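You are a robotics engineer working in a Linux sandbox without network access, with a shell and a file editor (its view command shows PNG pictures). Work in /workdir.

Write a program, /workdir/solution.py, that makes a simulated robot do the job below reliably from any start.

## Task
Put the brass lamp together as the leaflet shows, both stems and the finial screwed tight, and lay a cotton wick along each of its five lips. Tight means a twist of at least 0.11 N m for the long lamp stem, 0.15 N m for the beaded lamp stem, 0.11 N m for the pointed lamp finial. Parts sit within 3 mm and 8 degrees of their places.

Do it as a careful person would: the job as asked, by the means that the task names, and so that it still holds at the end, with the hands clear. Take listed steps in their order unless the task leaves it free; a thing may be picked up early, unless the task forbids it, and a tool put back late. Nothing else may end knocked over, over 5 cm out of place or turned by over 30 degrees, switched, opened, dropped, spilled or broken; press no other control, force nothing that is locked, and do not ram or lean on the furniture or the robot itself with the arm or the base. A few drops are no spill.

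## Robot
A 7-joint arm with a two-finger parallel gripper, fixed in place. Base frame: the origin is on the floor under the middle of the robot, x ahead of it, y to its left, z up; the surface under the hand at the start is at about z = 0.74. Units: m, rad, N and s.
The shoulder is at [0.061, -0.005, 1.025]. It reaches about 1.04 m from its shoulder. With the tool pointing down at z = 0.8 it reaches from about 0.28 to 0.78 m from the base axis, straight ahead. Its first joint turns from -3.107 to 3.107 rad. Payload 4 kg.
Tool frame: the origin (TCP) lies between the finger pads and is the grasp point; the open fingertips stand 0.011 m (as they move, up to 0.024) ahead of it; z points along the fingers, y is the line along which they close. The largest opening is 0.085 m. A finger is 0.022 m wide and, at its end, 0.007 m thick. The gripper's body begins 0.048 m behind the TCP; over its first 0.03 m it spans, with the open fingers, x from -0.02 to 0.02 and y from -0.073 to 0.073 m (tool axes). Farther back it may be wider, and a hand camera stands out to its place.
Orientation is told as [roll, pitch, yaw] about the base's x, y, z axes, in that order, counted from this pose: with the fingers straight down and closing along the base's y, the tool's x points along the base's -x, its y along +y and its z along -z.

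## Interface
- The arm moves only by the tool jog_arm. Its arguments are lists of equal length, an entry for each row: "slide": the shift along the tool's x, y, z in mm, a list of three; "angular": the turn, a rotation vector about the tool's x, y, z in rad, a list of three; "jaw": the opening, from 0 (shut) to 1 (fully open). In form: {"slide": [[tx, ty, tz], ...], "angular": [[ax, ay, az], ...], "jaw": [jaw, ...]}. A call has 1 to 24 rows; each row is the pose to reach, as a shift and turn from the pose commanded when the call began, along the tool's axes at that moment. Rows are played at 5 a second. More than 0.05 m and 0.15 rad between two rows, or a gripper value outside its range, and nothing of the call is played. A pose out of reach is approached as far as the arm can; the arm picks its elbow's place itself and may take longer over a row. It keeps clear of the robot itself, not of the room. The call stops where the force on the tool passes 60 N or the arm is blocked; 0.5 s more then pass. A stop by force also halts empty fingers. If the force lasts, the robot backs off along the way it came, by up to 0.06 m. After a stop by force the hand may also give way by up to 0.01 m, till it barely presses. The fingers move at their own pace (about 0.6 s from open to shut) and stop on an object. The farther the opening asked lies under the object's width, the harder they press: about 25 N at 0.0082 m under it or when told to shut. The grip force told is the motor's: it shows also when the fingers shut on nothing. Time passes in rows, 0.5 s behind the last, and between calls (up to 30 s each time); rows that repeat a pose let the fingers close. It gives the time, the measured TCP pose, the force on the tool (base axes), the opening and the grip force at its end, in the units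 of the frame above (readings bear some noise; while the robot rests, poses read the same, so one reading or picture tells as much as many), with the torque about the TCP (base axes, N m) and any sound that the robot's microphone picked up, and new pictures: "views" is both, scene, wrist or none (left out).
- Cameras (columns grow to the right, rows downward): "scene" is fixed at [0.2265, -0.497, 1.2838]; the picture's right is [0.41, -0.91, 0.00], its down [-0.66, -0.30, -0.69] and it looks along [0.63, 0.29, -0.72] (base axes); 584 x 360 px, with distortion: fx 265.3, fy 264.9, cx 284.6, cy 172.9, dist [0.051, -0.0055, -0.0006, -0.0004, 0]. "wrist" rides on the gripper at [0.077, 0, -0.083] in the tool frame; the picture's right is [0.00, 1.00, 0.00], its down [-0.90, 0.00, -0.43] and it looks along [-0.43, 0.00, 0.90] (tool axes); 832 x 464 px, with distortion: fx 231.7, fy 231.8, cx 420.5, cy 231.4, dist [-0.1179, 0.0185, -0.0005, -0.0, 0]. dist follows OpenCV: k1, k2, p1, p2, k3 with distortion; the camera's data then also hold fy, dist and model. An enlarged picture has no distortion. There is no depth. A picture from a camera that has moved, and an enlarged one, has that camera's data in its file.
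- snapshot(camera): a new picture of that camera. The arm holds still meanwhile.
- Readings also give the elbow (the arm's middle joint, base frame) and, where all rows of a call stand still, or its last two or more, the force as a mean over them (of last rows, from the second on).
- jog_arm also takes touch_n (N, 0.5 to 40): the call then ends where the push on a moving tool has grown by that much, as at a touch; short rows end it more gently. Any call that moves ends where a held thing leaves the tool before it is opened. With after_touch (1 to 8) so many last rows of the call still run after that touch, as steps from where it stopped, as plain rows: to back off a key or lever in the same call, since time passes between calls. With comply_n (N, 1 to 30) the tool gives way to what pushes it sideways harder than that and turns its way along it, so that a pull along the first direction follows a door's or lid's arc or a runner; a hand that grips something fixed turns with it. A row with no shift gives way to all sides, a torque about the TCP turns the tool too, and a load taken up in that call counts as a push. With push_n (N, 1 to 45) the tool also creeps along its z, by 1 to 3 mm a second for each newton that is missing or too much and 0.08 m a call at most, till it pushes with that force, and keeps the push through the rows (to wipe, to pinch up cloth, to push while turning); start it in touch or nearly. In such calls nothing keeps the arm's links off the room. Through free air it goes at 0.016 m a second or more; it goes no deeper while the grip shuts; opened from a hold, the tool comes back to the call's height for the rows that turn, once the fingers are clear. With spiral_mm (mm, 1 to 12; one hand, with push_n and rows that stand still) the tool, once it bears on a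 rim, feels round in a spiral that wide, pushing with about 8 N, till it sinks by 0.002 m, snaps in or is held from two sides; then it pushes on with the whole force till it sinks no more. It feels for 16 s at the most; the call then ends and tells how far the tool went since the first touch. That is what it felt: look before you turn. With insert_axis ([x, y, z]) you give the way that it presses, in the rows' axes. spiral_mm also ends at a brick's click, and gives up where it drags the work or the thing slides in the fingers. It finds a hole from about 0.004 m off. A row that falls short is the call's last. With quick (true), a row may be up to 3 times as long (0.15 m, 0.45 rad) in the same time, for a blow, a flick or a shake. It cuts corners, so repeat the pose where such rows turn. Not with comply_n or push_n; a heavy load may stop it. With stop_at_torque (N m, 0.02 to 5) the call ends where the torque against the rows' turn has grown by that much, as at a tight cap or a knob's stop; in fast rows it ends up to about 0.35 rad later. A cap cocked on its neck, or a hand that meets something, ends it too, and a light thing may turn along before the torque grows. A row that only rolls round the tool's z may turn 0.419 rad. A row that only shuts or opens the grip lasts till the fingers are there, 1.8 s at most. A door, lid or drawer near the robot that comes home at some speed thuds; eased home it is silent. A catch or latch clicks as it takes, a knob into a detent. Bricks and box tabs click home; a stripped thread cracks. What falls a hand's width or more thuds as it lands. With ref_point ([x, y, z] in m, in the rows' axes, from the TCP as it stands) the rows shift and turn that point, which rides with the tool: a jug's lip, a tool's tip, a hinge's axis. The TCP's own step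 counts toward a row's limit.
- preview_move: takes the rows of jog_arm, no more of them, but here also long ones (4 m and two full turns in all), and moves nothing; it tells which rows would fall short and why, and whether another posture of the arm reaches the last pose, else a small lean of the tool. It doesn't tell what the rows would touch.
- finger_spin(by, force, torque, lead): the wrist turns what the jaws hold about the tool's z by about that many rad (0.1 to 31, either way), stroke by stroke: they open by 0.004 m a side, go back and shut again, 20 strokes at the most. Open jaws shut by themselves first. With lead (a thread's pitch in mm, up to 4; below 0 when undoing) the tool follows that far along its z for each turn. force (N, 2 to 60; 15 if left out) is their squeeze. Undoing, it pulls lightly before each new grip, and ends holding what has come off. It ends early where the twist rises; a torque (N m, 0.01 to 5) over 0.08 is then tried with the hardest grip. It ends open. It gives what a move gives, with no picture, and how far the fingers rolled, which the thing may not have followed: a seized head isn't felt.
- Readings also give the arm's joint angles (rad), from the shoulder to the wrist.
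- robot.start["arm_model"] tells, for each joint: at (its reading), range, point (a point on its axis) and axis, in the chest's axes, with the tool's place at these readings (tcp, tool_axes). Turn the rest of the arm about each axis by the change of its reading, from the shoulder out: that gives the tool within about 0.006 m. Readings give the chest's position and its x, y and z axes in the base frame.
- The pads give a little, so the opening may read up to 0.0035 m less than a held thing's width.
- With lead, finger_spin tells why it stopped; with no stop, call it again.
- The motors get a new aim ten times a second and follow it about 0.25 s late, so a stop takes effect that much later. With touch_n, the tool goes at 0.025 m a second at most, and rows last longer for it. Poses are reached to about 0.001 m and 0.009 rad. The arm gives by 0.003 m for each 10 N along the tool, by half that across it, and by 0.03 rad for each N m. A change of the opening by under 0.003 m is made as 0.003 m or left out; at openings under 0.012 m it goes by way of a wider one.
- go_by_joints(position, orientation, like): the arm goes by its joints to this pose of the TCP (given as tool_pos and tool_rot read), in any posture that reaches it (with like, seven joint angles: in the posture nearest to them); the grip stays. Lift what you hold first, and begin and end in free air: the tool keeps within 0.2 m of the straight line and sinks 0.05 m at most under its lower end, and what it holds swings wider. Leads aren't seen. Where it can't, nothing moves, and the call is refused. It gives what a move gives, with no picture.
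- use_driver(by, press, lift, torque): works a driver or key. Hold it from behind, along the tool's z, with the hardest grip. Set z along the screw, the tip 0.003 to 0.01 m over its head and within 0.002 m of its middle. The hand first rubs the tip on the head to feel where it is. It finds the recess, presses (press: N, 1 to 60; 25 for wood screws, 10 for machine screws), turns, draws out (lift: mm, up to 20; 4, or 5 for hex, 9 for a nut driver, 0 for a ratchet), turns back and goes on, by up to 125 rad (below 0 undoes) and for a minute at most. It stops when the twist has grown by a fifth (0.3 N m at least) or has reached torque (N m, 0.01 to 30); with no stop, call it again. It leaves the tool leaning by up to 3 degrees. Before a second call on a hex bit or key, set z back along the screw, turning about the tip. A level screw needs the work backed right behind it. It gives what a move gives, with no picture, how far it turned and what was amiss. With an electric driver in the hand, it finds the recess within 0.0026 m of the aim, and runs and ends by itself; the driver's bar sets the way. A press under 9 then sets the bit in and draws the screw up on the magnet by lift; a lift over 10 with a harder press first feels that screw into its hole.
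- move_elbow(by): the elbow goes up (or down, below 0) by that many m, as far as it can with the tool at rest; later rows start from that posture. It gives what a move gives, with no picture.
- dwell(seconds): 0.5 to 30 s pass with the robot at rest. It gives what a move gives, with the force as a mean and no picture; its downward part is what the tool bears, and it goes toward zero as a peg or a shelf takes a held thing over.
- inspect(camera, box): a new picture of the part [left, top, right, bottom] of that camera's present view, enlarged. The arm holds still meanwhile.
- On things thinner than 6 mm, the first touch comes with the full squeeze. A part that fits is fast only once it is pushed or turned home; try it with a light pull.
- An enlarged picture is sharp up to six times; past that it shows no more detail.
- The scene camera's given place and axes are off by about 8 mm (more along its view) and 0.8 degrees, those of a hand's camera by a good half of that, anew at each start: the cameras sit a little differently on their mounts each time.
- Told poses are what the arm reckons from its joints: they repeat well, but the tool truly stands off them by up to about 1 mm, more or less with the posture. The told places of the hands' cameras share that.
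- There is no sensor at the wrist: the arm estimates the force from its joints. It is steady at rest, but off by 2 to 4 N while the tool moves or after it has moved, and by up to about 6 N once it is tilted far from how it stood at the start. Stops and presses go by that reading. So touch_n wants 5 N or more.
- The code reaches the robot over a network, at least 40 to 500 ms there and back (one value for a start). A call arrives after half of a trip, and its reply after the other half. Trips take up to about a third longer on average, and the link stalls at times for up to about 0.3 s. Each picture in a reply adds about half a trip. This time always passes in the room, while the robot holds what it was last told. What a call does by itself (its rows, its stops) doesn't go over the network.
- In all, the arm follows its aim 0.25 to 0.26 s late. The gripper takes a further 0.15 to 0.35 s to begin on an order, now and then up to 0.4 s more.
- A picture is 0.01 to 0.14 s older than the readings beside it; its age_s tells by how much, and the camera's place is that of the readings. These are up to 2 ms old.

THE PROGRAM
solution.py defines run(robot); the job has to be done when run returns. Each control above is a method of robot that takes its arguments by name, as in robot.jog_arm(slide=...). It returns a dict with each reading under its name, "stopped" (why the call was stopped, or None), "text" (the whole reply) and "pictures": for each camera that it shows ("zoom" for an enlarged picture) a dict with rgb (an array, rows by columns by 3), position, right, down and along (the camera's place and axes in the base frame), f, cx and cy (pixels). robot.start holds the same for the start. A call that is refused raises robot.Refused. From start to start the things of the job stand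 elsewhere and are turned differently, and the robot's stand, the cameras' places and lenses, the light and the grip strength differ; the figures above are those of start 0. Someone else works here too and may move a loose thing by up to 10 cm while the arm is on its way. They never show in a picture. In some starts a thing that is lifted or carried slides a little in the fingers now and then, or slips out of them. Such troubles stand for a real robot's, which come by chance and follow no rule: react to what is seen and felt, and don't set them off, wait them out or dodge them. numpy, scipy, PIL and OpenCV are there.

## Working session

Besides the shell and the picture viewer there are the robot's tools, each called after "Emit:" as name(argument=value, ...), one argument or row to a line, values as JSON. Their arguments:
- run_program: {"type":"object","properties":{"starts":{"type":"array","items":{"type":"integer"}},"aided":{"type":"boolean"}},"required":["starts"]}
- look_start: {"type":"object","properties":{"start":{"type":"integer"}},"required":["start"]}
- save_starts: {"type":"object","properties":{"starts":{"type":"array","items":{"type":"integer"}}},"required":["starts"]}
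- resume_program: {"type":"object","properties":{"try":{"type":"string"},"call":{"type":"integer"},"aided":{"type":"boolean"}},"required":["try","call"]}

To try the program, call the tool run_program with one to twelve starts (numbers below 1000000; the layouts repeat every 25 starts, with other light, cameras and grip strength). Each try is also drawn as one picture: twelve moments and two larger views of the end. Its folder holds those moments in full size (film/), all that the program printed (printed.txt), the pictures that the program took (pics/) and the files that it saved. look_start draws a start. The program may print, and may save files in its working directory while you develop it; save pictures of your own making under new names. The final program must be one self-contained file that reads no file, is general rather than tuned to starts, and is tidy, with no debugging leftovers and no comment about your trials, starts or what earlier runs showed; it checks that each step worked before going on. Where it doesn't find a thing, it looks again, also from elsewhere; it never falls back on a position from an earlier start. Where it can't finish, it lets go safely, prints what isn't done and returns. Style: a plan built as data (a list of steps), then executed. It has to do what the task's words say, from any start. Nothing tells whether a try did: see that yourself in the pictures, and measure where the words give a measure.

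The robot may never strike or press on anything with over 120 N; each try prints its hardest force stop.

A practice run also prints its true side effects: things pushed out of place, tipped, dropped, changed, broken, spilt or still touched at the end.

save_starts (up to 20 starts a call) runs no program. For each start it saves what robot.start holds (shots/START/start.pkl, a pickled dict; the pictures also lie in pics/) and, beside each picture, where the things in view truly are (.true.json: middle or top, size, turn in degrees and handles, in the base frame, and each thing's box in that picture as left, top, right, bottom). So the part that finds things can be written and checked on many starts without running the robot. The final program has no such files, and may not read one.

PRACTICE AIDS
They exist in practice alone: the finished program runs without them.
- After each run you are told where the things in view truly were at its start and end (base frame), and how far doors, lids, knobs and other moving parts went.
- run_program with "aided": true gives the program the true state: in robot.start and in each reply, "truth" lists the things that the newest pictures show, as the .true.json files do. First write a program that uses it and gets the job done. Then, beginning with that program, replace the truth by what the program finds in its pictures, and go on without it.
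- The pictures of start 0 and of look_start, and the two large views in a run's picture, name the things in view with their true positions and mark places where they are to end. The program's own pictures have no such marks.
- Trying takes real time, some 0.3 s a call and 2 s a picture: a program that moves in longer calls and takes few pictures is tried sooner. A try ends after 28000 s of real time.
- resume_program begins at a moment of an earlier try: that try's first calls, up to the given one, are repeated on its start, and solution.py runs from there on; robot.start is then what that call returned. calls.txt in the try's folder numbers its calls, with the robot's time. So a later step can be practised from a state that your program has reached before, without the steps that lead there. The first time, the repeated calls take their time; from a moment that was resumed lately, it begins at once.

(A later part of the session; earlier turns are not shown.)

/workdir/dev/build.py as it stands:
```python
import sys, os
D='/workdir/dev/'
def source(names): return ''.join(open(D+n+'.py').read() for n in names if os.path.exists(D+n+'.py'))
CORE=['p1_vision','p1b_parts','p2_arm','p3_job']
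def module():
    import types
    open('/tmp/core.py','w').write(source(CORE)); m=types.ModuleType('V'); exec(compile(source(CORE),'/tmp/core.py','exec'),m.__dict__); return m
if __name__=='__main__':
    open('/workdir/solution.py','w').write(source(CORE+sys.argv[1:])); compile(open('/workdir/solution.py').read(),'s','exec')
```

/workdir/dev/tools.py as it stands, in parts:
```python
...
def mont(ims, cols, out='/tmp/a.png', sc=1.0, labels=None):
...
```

Emit:
resume_program(
  try="052_start14",
  call=301,
  aided=true,
)

```text
start 14: the program ran to its end; ended at 1447 s after 246 calls; force stops 0; side effects: none; picture: runs/054_start14/film.png
truly, at the start (base frame, m): lamp foot middle [0.687, -0.099, 0.765], turned -166.0 degrees; lamp ring middle [0.577, 0.186, 0.752], turned 92.0 degrees; round drip dish middle [0.541, -0.313, 0.757], turned 71.0 degrees; star oil bowl middle [0.734, -0.271, 0.761], turned -167.0 degrees; cotton wick middle [0.563, -0.403, 0.76], turned -90.0 degrees; cotton wick middle [0.609, -0.403, 0.76], turned -90.0 degrees; cotton wick middle [0.655, -0.403, 0.76], turned -90.0 degrees; long lamp stem middle [0.701, 0.081, 0.79], turned 92.0 degrees; beaded lamp stem middle [0.697, 0.191, 0.798], turned 92.0 degrees; pointed lamp finial middle [0.581, 0.077, 0.777], turned 92.0 degrees; wick board middle [0.655, -0.325, 0.749], turned -90.0 degrees
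truly, at the end (base frame, m): lamp foot middle [0.687, -0.098, 0.765], turned -167.0 degrees; lamp ring middle [0.688, -0.099, 0.858], turned 32.0 degrees; round drip dish middle [0.688, -0.098, 0.931], turned 92.0 degrees; star oil bowl middle [0.688, -0.103, 0.953], turned -170.0 degrees; cotton wick middle [0.726, -0.103, 0.952], turned 168.0 degrees; cotton wick middle [0.695, -0.134, 0.952], turned -79.0 degrees; cotton wick middle [0.653, -0.116, 0.952], turned 27.0 degrees; long lamp stem middle [0.687, -0.098, 0.828], turned 67.0 degrees; beaded lamp stem middle [0.687, -0.098, 0.92], turned 48.0 degrees; pointed lamp finial middle [0.687, -0.098, 0.999], turned -143.0 degrees
1 troubles; lay a wick along lip 5: stopped in row 6: the held thing left the tool; the commanded pose
```

```bash
cd /workdir; grep -E "\] wick [0-9]|PUSH|lean|SHIFT|TROUBLE|STOP|RELEASE" runs/054_start14/dbg.txt | sed -E 's/ +/ /g; s/\[ /[/g; s/(\.[0-9])[0-9]/\1/g' | cut -c1-135
```

```text
[324] RELEASE 1 [6.5 -0.3 9.5] [57.3 0.0 -0.3] roll -0.2
[330] wick 1 [3.1 -1.4 -0.7] [57.3 -0.0 0.6] true [3.7 -1.4 0.6]
[330] PUSH 1 0 [29.5 -1.5 ] [23.8 -1.5]
[338] lean [-0. -0.0 0. ]
[341] wick 1 [0.4 -1.3 -0.3] [57.3 0.1 0.7] true [0.0 -0.7 0.2]
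[357] RELEASE 4 [7.3 0.3 8.6] [-57.3 0.1 0.0] roll 0.1
[363] wick 4 [5.0 1.3 -1.0] [57.2 -0.3 0.7] true [6.3 0.6 0.1]
[363] PUSH 4 0 [31.5 1.2 ] [23.8 1.2]
[370] lean [-0.0 -0.0 0. ]
[373] wick 4 [-0.3 1.2 -0.0] [57.2 -0.6 0.8 ] true [0.1 0.8 0.2]
[381] jog_arm STOP stopped in row 6: the held thing left the tool; the commanded pose is {'t': 1111.6, 'tool_pos': [0.529, -0.428, 0.81
[381] TROUBLE lay a wick along lip 5 stopped in row 6: the held thing left the tool; the commanded pose is now the measured one
[387] wick 0 NONE true [-25.5 36.8 4.6]
[408] RELEASE 0 [6.8 -0.0 8.3] [57.3 -0.2 0.0] roll 0.0
[414] wick 0 [5.5 -0.9 -1.0] [57.3 -0.0 0.0] true [4.8 -1.0 0.4]
[414] PUSH 0 0 [32.0 -0.9] [23.8 -0.9]
[421] lean [-0.0 -0.2 0. ]
[424] wick 0 [1.0 -0.8 -0.2] [57.3 -0.3 0.1 ] true [0.5 -0.6 0.1]
[427] wick 1 [-0.0 -1.2 -0.1] [57.3 0.1 0.7] true [0.0 -0.8 0.2]
[427] SHIFT away 1 1
[427] PUSH 1 0.02 [19.7 -1.2] [19.7 6.1]
[434] lean [-0. -0.0 0. ]
[437] wick 1 [-0.7 -0.1 0.0] [56.9 6.4 -0.1 ] true [-1.8 0.3 0.5]
[437] SHIFT back 1
[437] PUSH 1 0.02 [19.7 2.5] [19.7 -3.5]
[445] lean [-0. -0.0 0. ]
[448] wick 1 [-0.2 0.1 0.0] [57.3 0.5 -0.0] true [-3.2 0.8 -0.2]
[448] SHIFT away 1 -1
[448] PUSH 1 0.02 [19.7 0.4] [19.7 -6.1]
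[457] lean [-0. -0.0 0. ]
[460] wick 1 [-0.5 0.4 0.1 ] [57.2 0.9 -0.1] true [-4.2 0.4 -0.0]
[460] SHIFT back 1
[463] wick 1 [-0.5 0.4 0.1] [57.2 1.0 -0.1] true [-4.1 0.4 -0.0]
[467] wick 4 [-0.2 1.2 -0.2] [57.2 -0.6 0.8] true [0.0 0.7 0.2]
[467] SHIFT away 4 -1
[467] PUSH 4 0.02 [19.7 0.9] [19.7 -6.1]
[474] lean [-0.0 -0.0 0. ]
[477] wick 4 [-0.5 0.7 -0.1] [57.0 -4.9 0.7] true [-1.0 1.0 0.4]
[477] SHIFT back 4
[480] wick 4 [-0.5 0.7 -0.1] [57.0 -4.9 0.7] true [-1.0 1.0 0.4]
[480] SHIFT away 4 1
[480] PUSH 4 0.02 [19.7 -1.3] [19.7 6.1]
[486] lean [-0.0 -0.0 0. ]
[489] wick 4 [-1.9 0.7 0.2] [57.2 0.7 0.7] true [-1.9 1.0 0.5]
[489] SHIFT back 4
[492] wick 4 [-1.9 0.7 0.2] [57.2 0.6 0.6] true [-1.9 1.2 0.5]
[495] wick 0 [1.0 -0.8 -0.2] [57.3 -0.3 0.0] true [0.5 -0.7 0.1]
[495] SHIFT away 0 1
[495] PUSH 0 0.02 [19.7 -0.9] [19.7 6.1]
[501] lean [-0.0 -0.1 0. ]
[504] wick 0 [0.1 2.8 -0.0] [57.2 -1.0 0.0] true [0.2 3.1 0.2]
[504] SHIFT back 0
[504] PUSH 0 0.02 [19.7 2.4] [19.7 -3.5]
[513] lean [-0.0 -0.1 0. ]
[516] wick 0 [0.1 1.0 -0.1 ] [57.2 -0.8 0.1] true [-0.5 0.8 0.3]
[516] SHIFT away 0 -1
[516] PUSH 0 0.02 [19.7 0.6] [19.7 -6.1]
[523] lean [-0.0 -0.1 0. ]
[526] wick 0 [-0.5 -0.1 -0.0] [57.1 -3.7 0.1] true [-0.5 0.1 0.3]
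[526] SHIFT back 0
[529] wick 0 [-0.4 -0.1 -0. ] [57.1 -3.9 0.1] true [-0.5 0.0 0.3]
[532] wick 0 [-0.4 -0.1 -0.0] [57.1 -3.8 0.1] true [-0.6 0.0 0.3]
[535] wick 1 [-0.4 0.4 0.1] [57.2 0.8 -0.1] true [-4.4 0.6 -0.0]
[538] wick 2 [0.5 0.9 -0.1] [57.3 0.0 0.4] true [-0.1 1.0 0.2]
[543] wick 3 [0.4 -0.2 -0.1] [57.2 -0.5 0.5] true [0.5 -0.0 0.1]
[546] wick 4 [-2.0 0.6 0.2] [57.2 0.7 0.8] true [-1.6 1.0 0.5]
```

```bash
cd /workdir; python3 - <<'E'
import sys,cv2; sys.path.insert(0,'dev'); import tools
ks=(427,437,448,460,489,546)
ims=[cv2.imread(f'runs/054_start14/d{k}_in_lip.jpg')[:,216:616,::-1] for k in ks]
tools.mont(ims,3,labels=ks,sc=1.2)
E
grep -E "^\[(427|437|448|460|489|546)\] in_lip" runs/054_start14/dbg.txt | cut -c1-140
```

```text
[427] in_lip WICK q0.75 n73 x1 [696.14 -83.92 947.34] tilt 79.6 wick [ 0.35 -0.19 -0.4 ] 64
[437] in_lip WICK q0.76 n73 x1 [697.17 -84.97 947.79] tilt 80.4 wick [ 0.97  0.85 -0.3 ] 51
[448] in_lip WICK q0.75 n73 x3 [694.86 -83.56 947.84] tilt 80.3 wick [1.9  2.32 0.79] 64
[460] in_lip WICK q0.73 n73 x3 [694.69 -83.71 947.85] tilt 80.4 wick [1.58 3.25 0.76] 64
[489] in_lip WICK q0.70 n73 x3 [ 690.48 -111.39  947.39] tilt 79.5 wick [-0.28 -0.11 -0.34] 64
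[546] in_lip WICK q0.75 n73 x1 [ 690.26 -111.07  947.33] tilt 79.5 wick [-0.46  0.23 -0.37] 64
```

View /tmp/a.png

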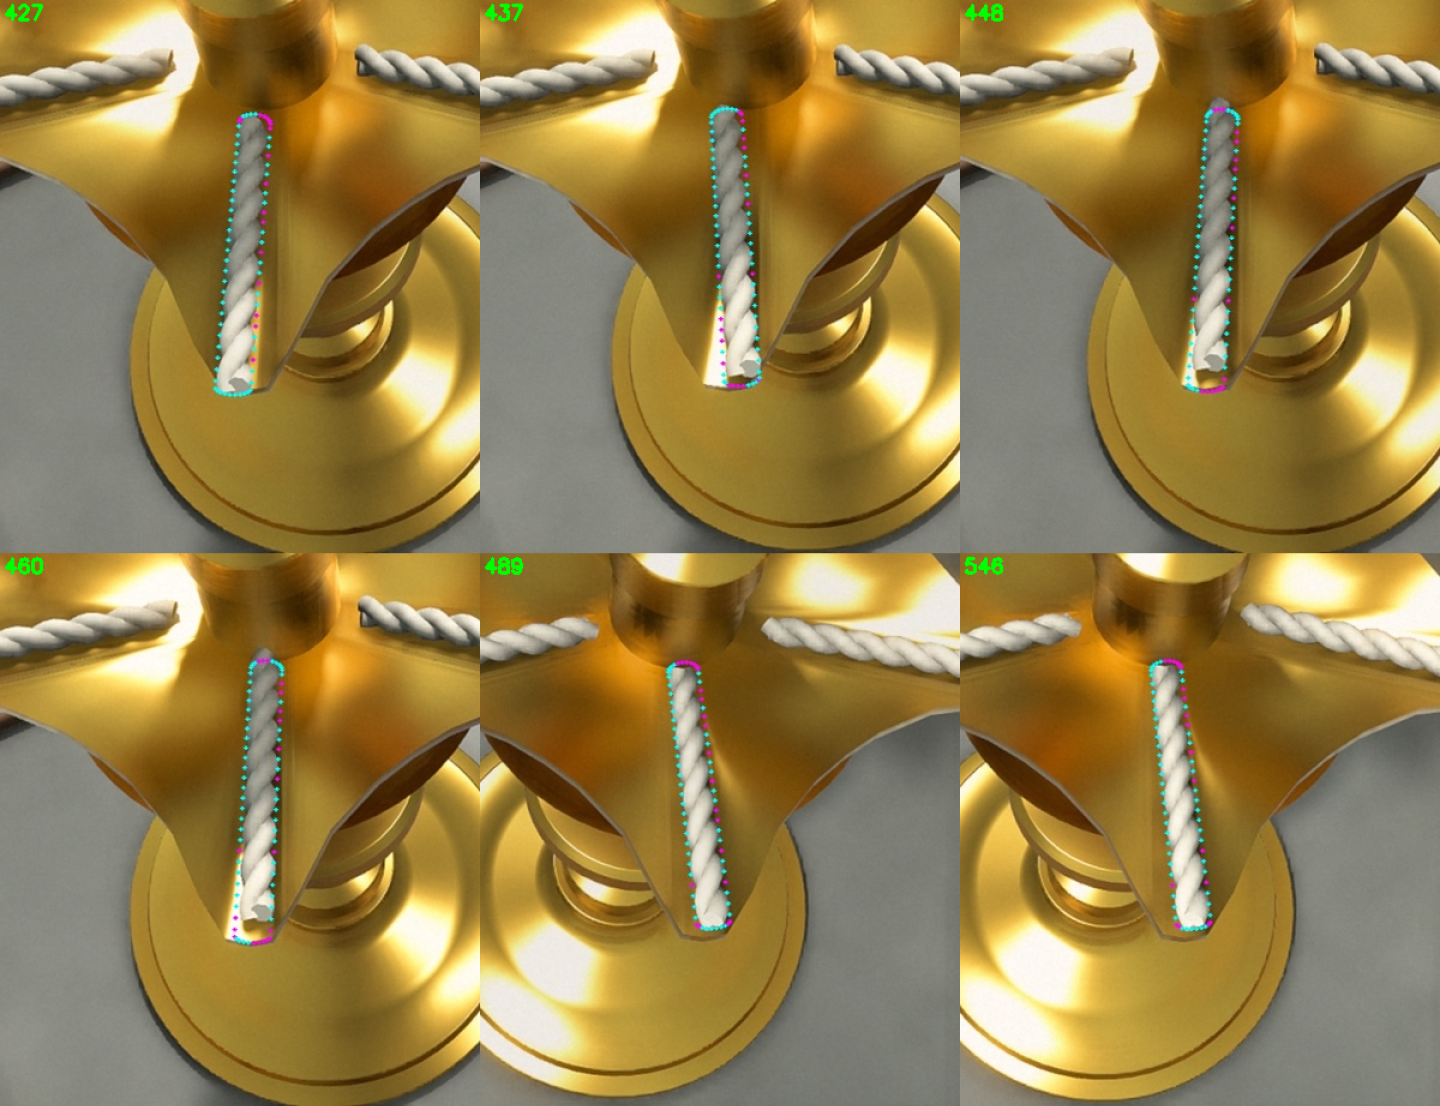

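```bash
cd /workdir; ls; ls dev; wc -l dev/p*.py; grep -n "def " dev/p1_vision.py dev/p1b_parts.py
```

```text
dev
pics
runs
shots
solution.py
start0
base.py
build.py
cam.py
creep.py
dbg.py
dragtest.py
droptest.py
ev.sh
fartest.py
final_v6.py
final_v7.py
fitprof.py
fw.py
inject.py
lateral.py
liptest.py
m.pkl
m9.pkl
mislay.py
mkresume.py
mont.py
one.py
p1_vision.py
p1_vision_v5.py
p1b_parts.py
p2_arm.py
p2_arm_v5.py
p3_job.py
p3_job_v1.py
p3_job_v2.py
p3_job_v3.py
p3_job_v4.py
p3_job_v5.py
pm.py
prof.py
repick.py
resume.py
shifttest.py
siftba.py
t1.py
t2.py
t3.py
t4.py
tools.py
topple.py
twist2.py
twistset.py
wcreep.py
wdrop.py
wicktest.py
ws.py
yawset.py
yawtest.py
   576 dev/p1_vision.py
   557 dev/p1_vision_v5.py
    20 dev/p1b_parts.py
   189 dev/p2_arm.py
   188 dev/p2_arm_v5.py
   700 dev/p3_job.py
   426 dev/p3_job_v1.py
   529 dev/p3_job_v2.py
   618 dev/p3_job_v3.py
   630 dev/p3_job_v4.py
   646 dev/p3_job_v5.py
     6 dev/pm.py
     9 dev/prof.py
  5094 total
dev/p1_vision.py:25:def turn(vector):
dev/p1_vision.py:29:def turn_vector(matrix):
dev/p1_vision.py:33:def unit(v):
dev/p1_vision.py:37:def turn_onto(a, b):
dev/p1_vision.py:45:def wrap(angle, period=2 * np.pi):
dev/p1_vision.py:49:def heading(angle):
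dev/p1_vision.py:53:def flat(v):
dev/p1_vision.py:57:def crossing(eye, point, other_eye, other_point):
dev/p1_vision.py:66:    def __init__(self, p, R=None):
dev/p1_vision.py:70:    def __matmul__(self, other):
dev/p1_vision.py:73:    def inverse(self):
dev/p1_vision.py:76:    def apply(self, points):
dev/p1_vision.py:79:    def shifted(self, shift):
dev/p1_vision.py:83:    def axis(self):
dev/p1_vision.py:87:    def tilt(self):
dev/p1_vision.py:91:    def yaw(self):
dev/p1_vision.py:95:def finger_reach(width):
dev/p1_vision.py:108:    def __init__(self, profile, creases=(), colour='brass'):
dev/p1_vision.py:120:    def stances(self):
dev/p1_vision.py:132:    def hides(self, points, eye):
dev/p1_vision.py:144:    def contour(self, eye):
dev/p1_vision.py:151:        def facing(k, angles):
dev/p1_vision.py:184:    def __init__(self, rim, hub):
dev/p1_vision.py:191:    def rim_at(self, angles):
dev/p1_vision.py:195:    def stances(self):
dev/p1_vision.py:198:    def hides(self, points, eye):
dev/p1_vision.py:206:    def contour(self, eye):
dev/p1_vision.py:217:    def __init__(self, members):
dev/p1_vision.py:225:    def stances(self):
dev/p1_vision.py:229:    def hides(self, points, eye):
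dev/p1_vision.py:232:    def contour(self, eye):
dev/p1_vision.py:242:def screened(points, eye, screens):
dev/p1_vision.py:256:    def __init__(self, picture, hand=None, width=0.085, grey=(1, 1, 1)):
dev/p1_vision.py:272:    def project(self, points):
dev/p1_vision.py:282:    def on_plane(self, pixels, z):
dev/p1_vision.py:290:    def scale(self, point):
dev/p1_vision.py:294:    def shows(self, points, margin=4):
dev/p1_vision.py:312:    def likeness(self, colour):
dev/p1_vision.py:329:    def slopes(self, pixels, normals, span, colour):
dev/p1_vision.py:341:    def edges(self, pixels, normals, span, colour='brass'):
dev/p1_vision.py:355:def outline(view, shape, pose, screens=()):
dev/p1_vision.py:366:def nudged(pose, change, pivot):
dev/p1_vision.py:372:def solve_step(slopes, misses, weights, offset, spread, softness):
dev/p1_vision.py:386:def fit(views, shape, pose, spread, search=2 * MM, screens=(), pivot=None, axes=np.eye(3)):
dev/p1_vision.py:416:def best_of(fits, enough=SURE):
dev/p1_vision.py:426:def calibrate(views, shape, pose, mount):
dev/p1_vision.py:431:    def state(c):
dev/p1_vision.py:440:    def misses(c):
dev/p1_vision.py:456:def silhouette(view, shape, pose, zoom, margin):
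dev/p1_vision.py:467:def overlap(view, shape, pose, reach):
dev/p1_vision.py:482:def blobs(view, colour, level):
dev/p1_vision.py:501:def triangulated(shape, near, pose, far, other):
dev/p1_vision.py:510:def levelled(views, shape, found, screens=()):
dev/p1_vision.py:519:def raised_to(level, view, shape, pose):
dev/p1_vision.py:526:def locate(view, shape, pose, reach, screens=()):
dev/p1_vision.py:528:    def fitted(start):
dev/p1_vision.py:531:    def variants(pose):
dev/p1_vision.py:549:def guesses(view, shape, points):
dev/p1_vision.py:562:def twist(view, shape, pose):
dev/p1_vision.py:574:def believed(view, shape, found):
```

```bash
cd /workdir; python3 dev/build.py; awk 'length>120' solution.py | head; wc -l solution.py; sed -n 1,420p dev/p3_job.py
```

```text
1485 solution.py


# ---------------------------------------------------------------- the job

# Heights: of the part's seat over the table, of the thread it runs down, and, over its own underside, of the
# place where the pads press it and of the lowest place that the fingertips may reach.
Part = namedtuple('Part', 'shape seat thread pinch tips width')
PARTS = {
    'long stem': Part(LONG_STEM, seat=42 * MM, thread=3.7 * MM, pinch=50 * MM, tips=32 * MM, width=30 * MM),
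    'ring': Part(RING, seat=110 * MM, thread=0, pinch=8 * MM, tips=2.2 * MM, width=56 * MM),
    'beaded stem': Part(BEADED_STEM, seat=126 * MM, thread=3.7 * MM, pinch=52 * MM, tips=39 * MM, width=28 * MM),
    'dish': Part(DISH, seat=182 * MM, thread=0, pinch=13 * MM, tips=6.5 * MM, width=23 * MM),
    'bowl': Part(BOWL, seat=200 * MM, thread=0, pinch=21 * MM, tips=15 * MM, width=23 * MM),
    'finial': Part(FINIAL, seat=226 * MM, thread=7 * MM, pinch=26 * MM, tips=14 * MM, width=27 * MM),
}
THREAD_PITCH = 1.25 * MM
RACK_HEIGHT = 21 * MM
LIP_SLOPE = 0.17
LIP_MIDDLE = np.array([39.3, 0, 12.3]) * MM
LIP_TIP = np.array([59, 0, 16]) * MM - LIP_MIDDLE
LEAFLET_LEAN = 0.33
SLANT = 0.6
FREE_AIR = [0.42, 0.0, TABLE + 0.42]
YAWS = np.arange(36) * np.pi / 18

# Where the hand looks over the table from: x, y and the turn of the wrist.
STATIONS = [(0.58, 0.0, 0.0), (0.56, -0.25, 0.0), (0.56, 0.25, 0.0), (0.40, 0.0, 0.0),
            (0.55, -0.1, 1.4), (0.55, 0.1, -1.4), (0.38, -0.3, 0.7), (0.38, 0.3, -0.7)]

# Where it looks at the foot from to calibrate its camera: offset from the foot, turn of the wrist and lean.
PLUMB = (0.0, 0.0, 0.0)
CALIBRATION_LOOKS = [((0, 0.1, 0.23), 2.0, PLUMB), ((0, -0.1, 0.23), 2.0, PLUMB), ((0, 0, 0.16), 2.0, PLUMB),
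                     ((0, 0, 0.16), 0.7, PLUMB), ((0, 0, 0.16), -0.7, PLUMB), ((0, 0, 0.16), -2.0, PLUMB),
                     ((0, 0.06, 0.17), -1.6, (-0.35, 0, 0)), ((0, -0.06, 0.17), -1.6, (0.35, 0, 0)),
                     ((-0.06, 0, 0.17), -1.6, (0, -0.35, 0)), ((0, -0.05, 0.16), -1.6, PLUMB)]


def hand_spheres(opening):
    """Middles (tool frame) and radii of spheres that cover the gripper and its camera."""
    side, tip = opening / 2 / MM, finger_reach(opening) / MM
    half = [(0, side + 2, tip - 11, 11), (0, side + 5, 0, 13), (0, side + 10, -20, 18), (0, side + 16, -40, 22),
            (0, 48, -65, 26), (77, 25, -90, 28)]
    spheres = np.array(half + [(x, -y, z, r) for x, y, z, r in half]
                       + [(0, 0, -95, 45), (0, 0, -150, 50), (0, 0, -220, 50), (45, 0, -100, 30)]) * MM
    return spheres[:, :3], spheres[:, 3]


def box_round(shape, pose, margin):
    """Points that take in the shape at the pose, with a margin."""
    points = pose.apply(np.vstack(shape.patches))
    return np.vstack([points + margin * heading(k * np.pi / 2) for k in range(4)])


def upright(position, yaw=0.0):
    return Pose(position, turn(yaw * UP))


def grip(part, pose, yaw, pitch):
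    """The hand that takes the part at that yaw about its axis, with the fingers pitched against the axis."""
    R = turn_onto(UP, pose.axis) @ turn(yaw * UP) @ FINGERS_DOWN @ turn([0, pitch, 0])
    if pose.tilt < LYING:
        pinch, up, room = pose.apply(part.pinch * UP), pose.axis, part.pinch - part.tips
    else:
        pinch, up, room = pose.apply(part.shape.middle), UP, 9 * MM
    bite = (room - 11 * MM * abs(up @ R[:, 0])) / -(up @ R[:, 2])
    return Pose(pinch + R[:, 2] * (bite - finger_reach(part.width)), R)


def pointing(pose):
    """The heading of a lying thing's axis."""
    return np.arctan2(pose.axis[1], pose.axis[0])


def amiss(lies):
    """How far a wick, at that pose in its lip's frame, is off its place: 1 is as far as it may be."""
    return max(np.linalg.norm(lies.apply(WICK.middle)) / (3 * MM), np.arccos(min(lies.axis[0], 1)) / np.radians(8))


class Job:
    """The steps of the job, with what is known: where things are, what the hand holds and how it holds it."""

    def __init__(self, robot):
        self.robot, self.arm = robot, Arm(robot)
        self.shapes = {'lamp': Stack([(FOOT, Pose([0, 0, 0]))]), **{name: part.shape for name, part in PARTS.items()}}
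        self.shapes.update({f'wick {k + 1}': WICK for k in range(5)})
        self.places, self.laid, self.tried, self.nudges = {}, {}, [], []
        self.stations = deque(STATIONS)
        self.table, self.back = TABLE, 0.0
        self.held = self.hold = self.first_hold = self.home = None

    # ---- getting about

    def obstacles(self, *but):
        """Points on all the things whose places are known, but for those named."""
        clouds = [pose.apply(np.vstack(self.shapes[name].patches))
                  for name, pose in self.places.items() if name not in but]
        return np.vstack(clouds + [[[0, 0, 0]]])

    def judge(self, opening, *but):
        """A cost for hand poses: it grows near things, the table, the leaflet, the arm's limits and earlier grips."""
        arm, things = self.arm, cKDTree(self.obstacles(*but))
        middles, radii = hand_spheres(opening)

        def cost(hand):
            spheres, wrist = hand.apply(middles), arm.wrist_angle(hand)
            height = spheres[:, 2] - self.table
            to_leaflet = self.back + LEAFLET_LEAN * height - spheres[:, 0]
            to_table = np.where(radii > 20 * MM, height + 15 * MM, 1.0)
            room = np.min(np.minimum.reduce([things.query(spheres)[0], to_leaflet, to_table]) - radii)
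            alike = np.array([hand.R[:, 1] @ old.R[:, 1]
                              for old in self.tried if np.linalg.norm(hand.p - old.p) < 0.03])
            return (100 * max(0.025 - room, 0) + arm.strain(hand) + np.sum(alike ** 4 + 0.3 * alike)
                    + 0.1 * abs(wrist) + 0.05 * abs(wrist - arm.reply['joint angles'][6]))

        return cost

    def hang(self, hand):
        """How far the gripper and its load reach down under the TCP."""
        middles, radii = hand_spheres(self.arm.opening)
        load = self.hold.apply(np.vstack(self.shapes[self.held].patches)) if self.held else middles
        return max(np.max(radii - middles @ hand.R[2]), np.max(-load @ hand.R[2]))

    def travel(self, goal, opening=None):
        """Up, across over everything on the way, and down to the goal."""
        arm = self.arm
        points, way = self.obstacles(), flat(goal.p - arm.hand.p)
        if np.linalg.norm(way) < 10 * MM and np.linalg.norm(turn_vector(goal.R @ arm.hand.R.T)) < 0.2:
            return arm.go(goal, opening=opening)
        nearest = arm.hand.p + np.clip((points - arm.hand.p) @ way / (way @ way + 1e-9), 0, 1)[:, None] * way
        near = np.linalg.norm((points - nearest)[:, :2], axis=1) < 0.15
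        unseen = max(0.112, 0 if 'lamp' in self.places else self.shapes['lamp'].height)
        level = np.max(points[near, 2], initial=self.table + unseen) + 0.02 + max(self.hang(arm.hand), self.hang(goal))
        rise, cross = (hand.shifted(UP * max(level - hand.p[2], 0)) for hand in (arm.hand, goal))
        arm.go(arm.drawn_in(rise), arm.drawn_in(cross), goal, opening=opening)

    # ---- finding things

    def survey(self, *wanted, enough=all):
        """Looks over the table, from one station after another, until the wanted things are found."""
        arm = self.arm
        for x, y, swing in list(self.stations):
            station = hand_pose([x, y, self.table], arm.bearing([x, y, 0]) + np.pi + swing)
            height = max(0.35, self.shapes['lamp'].height + self.hang(station) + 0.025)
            self.travel(arm.drawn_in(station.shifted(height * UP)), None if self.held else FULL_OPENING)
            wide = arm.look()
            for colour in {self.shapes[name].colour for name in wanted}:
                for points in self.patches(wide, colour):
                    self.identify(wide, points, colour)
            if enough(name in self.places for name in wanted):
                return
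        raise Trouble('not found: ' + ', '.join(name for name in wanted if name not in self.places))

    def patches(self, wide, colour):
        """The patches of that colour on the table; a stray wick may also lie in the bowl."""
        yield from blobs(wide, colour, self.table + 15 * MM)
        if colour == 'cotton':
            bowl = self.place_of('lamp').apply((PARTS['bowl'].seat + 15 * MM) * UP)
            yield from (points for points in blobs(wide, colour, bowl[2])
                        if np.linalg.norm(points.mean(0) - bowl) < BOWL.radius)

    def identify(self, wide, points, colour):
        """Takes a closer look at a patch of colour that is not accounted for, and notes what lies there."""
        missing = {shape: name for name, shape in self.shapes.items()
                   if shape.colour == colour and name not in self.places and name != self.held}.values()
        known = [(self.shapes[name], pose) for name, pose in self.places.items() if self.shapes[name].colour == colour]
        if (not missing or not 0.3 < np.linalg.norm(points.mean(0)[:2]) < 0.95
                or screened(points, wide.camera.p, known + self.screens()).mean() > 0.6):
            return
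        view = self.arm.zoom(np.vstack([points + 20 * MM * heading(k * np.pi / 2) for k in range(4)]))
        ranked = [(score, name, pose) for name in missing for score, pose in guesses(view, self.shapes[name], points)]
        ranked.sort(key=lambda guess: -guess[0])
        fits = [(name, locate(view, self.shapes[name], pose, 4 * MM, self.screens()))
                for score, name, pose in ranked[:4] if score > max(0.45, ranked[0][0] - 0.2)]
        for name, found in sorted(fits, key=lambda entry: (0.35 - entry[1].quality) * entry[1].count):
            shape = self.shapes[name]
            middle = found.pose.apply(shape.middle)
            flatten = np.eye(3) - 0.85 * np.outer(*[unit(middle - view.camera.p)] * 2)
            apart = all(np.linalg.norm(flatten @ (pose.apply(other.middle) - middle))
                        > 0.7 * (other.radius + shape.radius) + 4 * MM for other, pose in known)
            if believed(view, shape, found) and apart and name not in self.places:
                self.places[name] = raised_to(self.table, view, shape, found.pose)
                self.back = max(self.back, middle[0] + shape.radius + 15 * MM)

    def screens(self):
        """The held thing, as a screen before the camera."""
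        return [(self.shapes[self.held], self.arm.hand @ self.hold)] if self.held else []

    def place_of(self, name):
        """The thing's pose; if that is not known, it is looked for."""
        if name not in self.places:
            self.survey(name)
        return self.places[name]

    def sight(self, name, reach=15 * MM):
        """Measures anew where the thing is, from where the hand stands; forgets it if it is no longer there."""
        shape, pose = self.shapes[name], self.places.pop(name)
        view = self.arm.zoom(box_round(shape, pose, reach))
        found = locate(view, shape, pose, reach)
        if found.quality < SURE and not believed(view, shape, found):
            self.stations.rotate(-1)
            raise Trouble(f'the {name} is not where it was')
        self.places[name] = found.pose
        return view

    def measure(self, name, hand, rise, opening):
        """Comes down to the given rise over the grip, and fixes the thing's place from two pictures on the way."""
        arm, shape = self.arm, self.shapes[name]
        high, cost = hand().shifted(rise + 30 * MM * UP), self.judge(opening)
        points = box_round(shape, self.places[name], 4 * MM)
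        asides = [arm.drawn_in(high.shifted(flat(high.R @ [back, side, 0]) * MM))
                  for side in (50, -50) for back in (0, -30)]

        def worth(aside):
            way, shown = aside.p - high.p, arm.framing(aside, opening).shows(points).mean()
            return 5 * shown + 80 * min(abs(way @ high.R[:, 1]), 40 * MM) - 20 * np.linalg.norm(way) - cost(aside)

        self.travel(max(asides, key=worth), opening)
        self.tried.append(hand())
        far = self.sight(name, 25 * MM)
        first = self.places[name]
        arm.go(arm.drawn_in(hand().shifted(rise + 30 * MM * UP)), hand().shifted(rise))
        near = self.sight(name, 10 * MM)
        starts = triangulated(shape, near, self.places[name], far, first) + [self.places[name]]
        found = best_of(fit([near, far], shape, start, [4 * MM] * 3 + [0.1, 0.1, 0.2], 2 * MM) for start in starts)
        if found.quality < FAIR or np.linalg.norm(found.pose.apply(shape.middle) - first.apply(shape.middle)) > 20 * MM:
            raise Trouble(f'the {name} has moved')
        self.places[name] = levelled([near, far], shape, found).pose

    def look_around(self):
        """Finds the foot and the six parts that go on it."""
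        self.arm.untangle(FREE_AIR)
        self.survey('lamp', *PARTS)

    def calibrate_camera(self):
        """Finds how the hand camera sits on its mount, from pictures of the foot taken all round it."""
        arm, views = self.arm, []
        for offset, wrist, lean in CALIBRATION_LOOKS:
            position = self.place_of('lamp').p + offset
            self.travel(arm.drawn_in(hand_pose(position, arm.bearing(position) + np.pi + wrist, lean)))
            view = self.sight('lamp')
            views.append((view, self.places['lamp']))
        pose = Pose(np.median([own.p for _, own in views], axis=0))
        for _ in range(3):
            arm.mount, pose = calibrate(views, FOOT, pose, arm.mount)
            for view, _ in views:
                view.camera = view.told @ arm.mount
            views = [(view, fit([view], FOOT, pose, [4 * MM] * 3 + [0.003, 0.003, 0]).pose) for view, _ in views]
        if max(np.linalg.norm(flat(own.p - pose.p)) for _, own in views) > 1 * MM:
            arm.mount = Pose([0, 0, 0])
            raise Trouble('the pictures of the foot do not agree')
        self.places['lamp'], self.table = pose, pose.p[2]

    # ---- taking, holding and letting go

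    def close_on(self, name, width, tolerance):
        """Shuts the fingers on the thing and lifts it a little."""
        arm, opening = self.arm, self.arm.opening
        arm.jaws(0)
        if abs(arm.width - width) > tolerance:
            arm.jaws(opening)
            raise Trouble(f'the fingers did not close on the {name}')
        self.held, self.home = name, self.places.pop(name)
        self.hold = self.first_hold = arm.hand.inverse() @ self.home
        arm.go(arm.hand.shifted(UP * 30 * MM), pace=0.01)

    def reach_round(self, name, hand, rise):
        """Brings the open fingers down round the part."""
        arm = self.arm
        arm.settle(hand.shifted(rise))
        if not arm.feel_to(hand, force=8, pace=5 * MM):
            self.tried.append(hand)
            raise Trouble(f'the fingers met something on their way to the {name}')
        arm.settle(hand)

    def pick(self, name, choices):
        """Takes the part with the best of the (yaw, pitch) choices; a lying part's yaws count from its heading."""
        arm, part = self.arm, PARTS[name]
        opening, lying = part.width + 13 * MM, self.places[name].tilt > LYING
        cost = self.judge(opening, name)

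        def hand(yaw, pitch):
            return grip(part, self.places[name], yaw + lying * pointing(self.places[name]), pitch)

        def rise(*choice):
            if lying:
                return -55 * MM * hand(*choice).axis
            return self.places[name].axis * (part.shape.height - part.tips + 16 * MM)

        def awkwardness(choice):
            pose = hand(*choice)
            return cost(pose) + arm.strain(pose.shifted(rise(*choice))) + 2 * np.arccos(-pose.axis[2])

        choice = min(choices, key=awkwardness)
        self.measure(name, lambda: hand(*choice), rise(*choice), opening)
        self.reach_round(name, hand(*choice), rise(*choice))
        self.close_on(name, part.width, 4 * MM)
        self.check_hold()

    def stand_up(self, name):
        """Sets a fallen part on its base before the lamp; if need be it is first laid there to suit the arm."""
        part, lamp = PARTS[name], self.place_of('lamp').p
        cost, things = self.judge(part.width + 13 * MM, name), cKDTree(self.obstacles(name)[:, :2])
        spots = [np.array([x, lamp[1] + y, self.table]) for x in (0.39, 0.43) for y in (-0.1, 0, 0.1)]

        def slanted(pose):
            return cost(grip(part, pose, pointing(pose), -SLANT))

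        def resting(pose):
            """The pose at each spot and yaw, with the cost of leaving the held part there."""
            for spot, yaw in itertools.product(spots, YAWS):
                turned = upright([0, 0, 0], yaw) @ pose
                lowest = turned.apply(np.vstack(part.shape.patches))[:, 2].min()
                there = turned.shifted(spot - flat(turned.apply(part.shape.middle)) - lowest * UP)
                yield cost(there @ self.hold.inverse()) + 50 * max(0.1 - things.query(spot[:2])[0], 0), there

        if slanted(self.places[name]) > 1.5:
            self.pick(name, [(yaw, side * np.pi / 2 + lean)
                             for yaw, side in ((0, -1), (np.pi, 1)) for lean in np.arange(-4, 5) * 0.1])
            self.set_down(min(resting(self.home), key=lambda entry: entry[0] + slanted(entry[1]))[1])
        self.pick(name, [(0, -SLANT)])
        self.set_down(min(resting(Pose([0, 0, 0])), key=lambda entry: entry[0])[1])

    def take(self, name):
        """Finds the part and takes it from above; one that has fallen over is stood up first."""
        if self.place_of(name).tilt > LYING:
            self.stand_up(name)
        self.pick(name, itertools.product(YAWS, np.arange(-8, 9) * 0.05))

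    def check_hold(self):
        """Measures how the held part sits in the fingers."""
        arm, part = self.arm, PARTS[self.held]
        shape, pose, pinch = part.shape, arm.hand @ self.hold, part.pinch * UP
        view = arm.zoom(np.vstack([box_round(shape, pose.shifted(-drop * UP), 8 * MM) for drop in (0, 15 * MM)]))
        across, swivel = arm.hand.R[:, 0], pose.axis if shape.period else arm.hand.R[:, 1]
        slides = sorted(itertools.product(range(13), (0, -1, 1), range(-3, 4)), key=np.linalg.norm)
        starts = (nudged(pose, np.r_[3 * MM * (aside * across - drop * UP), 0.08 * swing * swivel], pinch)
                  for drop, aside, swing in slides)
        spread = [4 * MM, 0.5 * MM, 4 * MM, 0.03, 0.1, 0.1]
        fits = (fit([view], shape, start, spread, axes=arm.hand.R) for start in starts)
        found = best_of(itertools.islice(fits, 14))
        if found.quality < 0.6:
            found = best_of(itertools.chain([found], fits))
        if found.quality < FAIR:
            raise Trouble(f'the {self.held} is not seen in the fingers')
        self.hold = arm.hand.inverse() @ found.pose
        if np.linalg.norm(self.hold.apply(pinch) - self.first_hold.apply(pinch)) > 5 * MM:
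            raise Trouble(f'the {self.held} has slid in the fingers')

    def let_go(self, gap):
        """Opens the fingers by the gap and draws them up clear of what they held."""
        arm, name = self.arm, self.held
        self.places[name], self.held = arm.hand @ self.hold, None
        arm.jaws(min(arm.width + gap, FULL_OPENING))
        top = self.places[name].apply(np.vstack(self.shapes[name].patches))[:, 2].max()
        arm.go(arm.drawn_in(arm.hand.shifted(UP * (top + 35 * MM - arm.hand.p[2]))), pace=0.012)

    def set_down(self, pose):
        """Lowers the held thing to the pose until it touches, and lets go."""
        hand = pose @ self.hold.inverse()
        self.travel(hand.shifted(35 * MM * UP))
        self.arm.feel_to(hand, beyond=3 * MM)
        self.let_go(12 * MM)

    def recover(self, keep):
        """Brings the hand into free air. What it holds is put back, unless it may be kept and is well held."""
        arm = self.arm
        if self.held:
            arm.jaws(0)
            if arm.width < 2 * MM:
                self.held = None
            elif not (keep and self.held in PARTS and self.home.tilt < LYING and attempt(self, Job.check_hold) is None):
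                return self.set_down(self.home)
        rise = np.clip(self.table + 0.35 - arm.hand.p[2], 0, 60 * MM)
        arm.move(arm.drawn_in(arm.hand.shifted(rise * UP)), pace=0.012)
        arm.untangle(FREE_AIR)

    # ---- building

    def sight_lamp(self, *screens, lips_show=True):
        """Measures anew where the top of the lamp stands; forgets the lamp if it is no longer there.

        The bowl's turn is measured only where the fingers leave its lips in sight."""
        lamp, pose = self.shapes['lamp'], self.places.pop('lamp')
        view = self.arm.zoom(np.vstack([box_round(*thing, 5 * MM) for thing in ((lamp, pose), *screens)]))
        spread, top = [3 * MM, 3 * MM, 0.3 * MM, 0.002, 0.002, 0.1 * lips_show], lamp.height * UP

        def fitted(swing):
            start = pose @ upright([0, 0, 0], swing)
            return fit([view], lamp, start, spread, 2 * MM, [*screens, *self.screens()], top)

        found = fitted(0)
        if lamp.period and lips_show and found.quality < 0.68:
            turned = best_of(map(fitted, sorted(np.arange(-0.57, 0.6, 0.06), key=abs)), 0.68)
            found = turned if turned.quality > found.quality + 0.03 else found
        if found.quality < 0.38:
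            raise Trouble('the lamp is not where it was')
        base = flat(found.pose.apply(top)) + self.table * UP
        self.places['lamp'] = upright(base, found.pose.yaw if lamp.period else 0)
        return view

    def put_on(self, name):
        """Lowers the held part over the stud until it rests on its seat or on the start of its thread."""
        arm, part, stud = self.arm, PARTS[name], self.shapes['lamp'].height

        def hand_for(yaw, height):
            return upright(self.places['lamp'].p + height * UP, yaw) @ self.hold.inverse()

        def aside(yaw):
            hand = hand_for(yaw, stud + 25 * MM)
            return arm.drawn_in(hand.shifted(-75 * MM * unit(flat(hand.R[:, 0]))))

        lip = arm.bearing(self.place_of('lamp').p)
        cost = self.judge(arm.width, 'lamp')
        yaw = min(lip + np.arange(5) * BOWL.period if part.shape.period else YAWS,
                  key=lambda yaw: cost(hand_for(yaw, stud + 25 * MM)) + cost(hand_for(yaw, part.seat)))
        self.travel(aside(yaw))
        self.check_hold()
        self.sight_lamp()
        arm.go(hand_for(yaw, stud + 25 * MM), hand_for(yaw, stud + 10 * MM), pace=0.02)
        self.check_hold()
```

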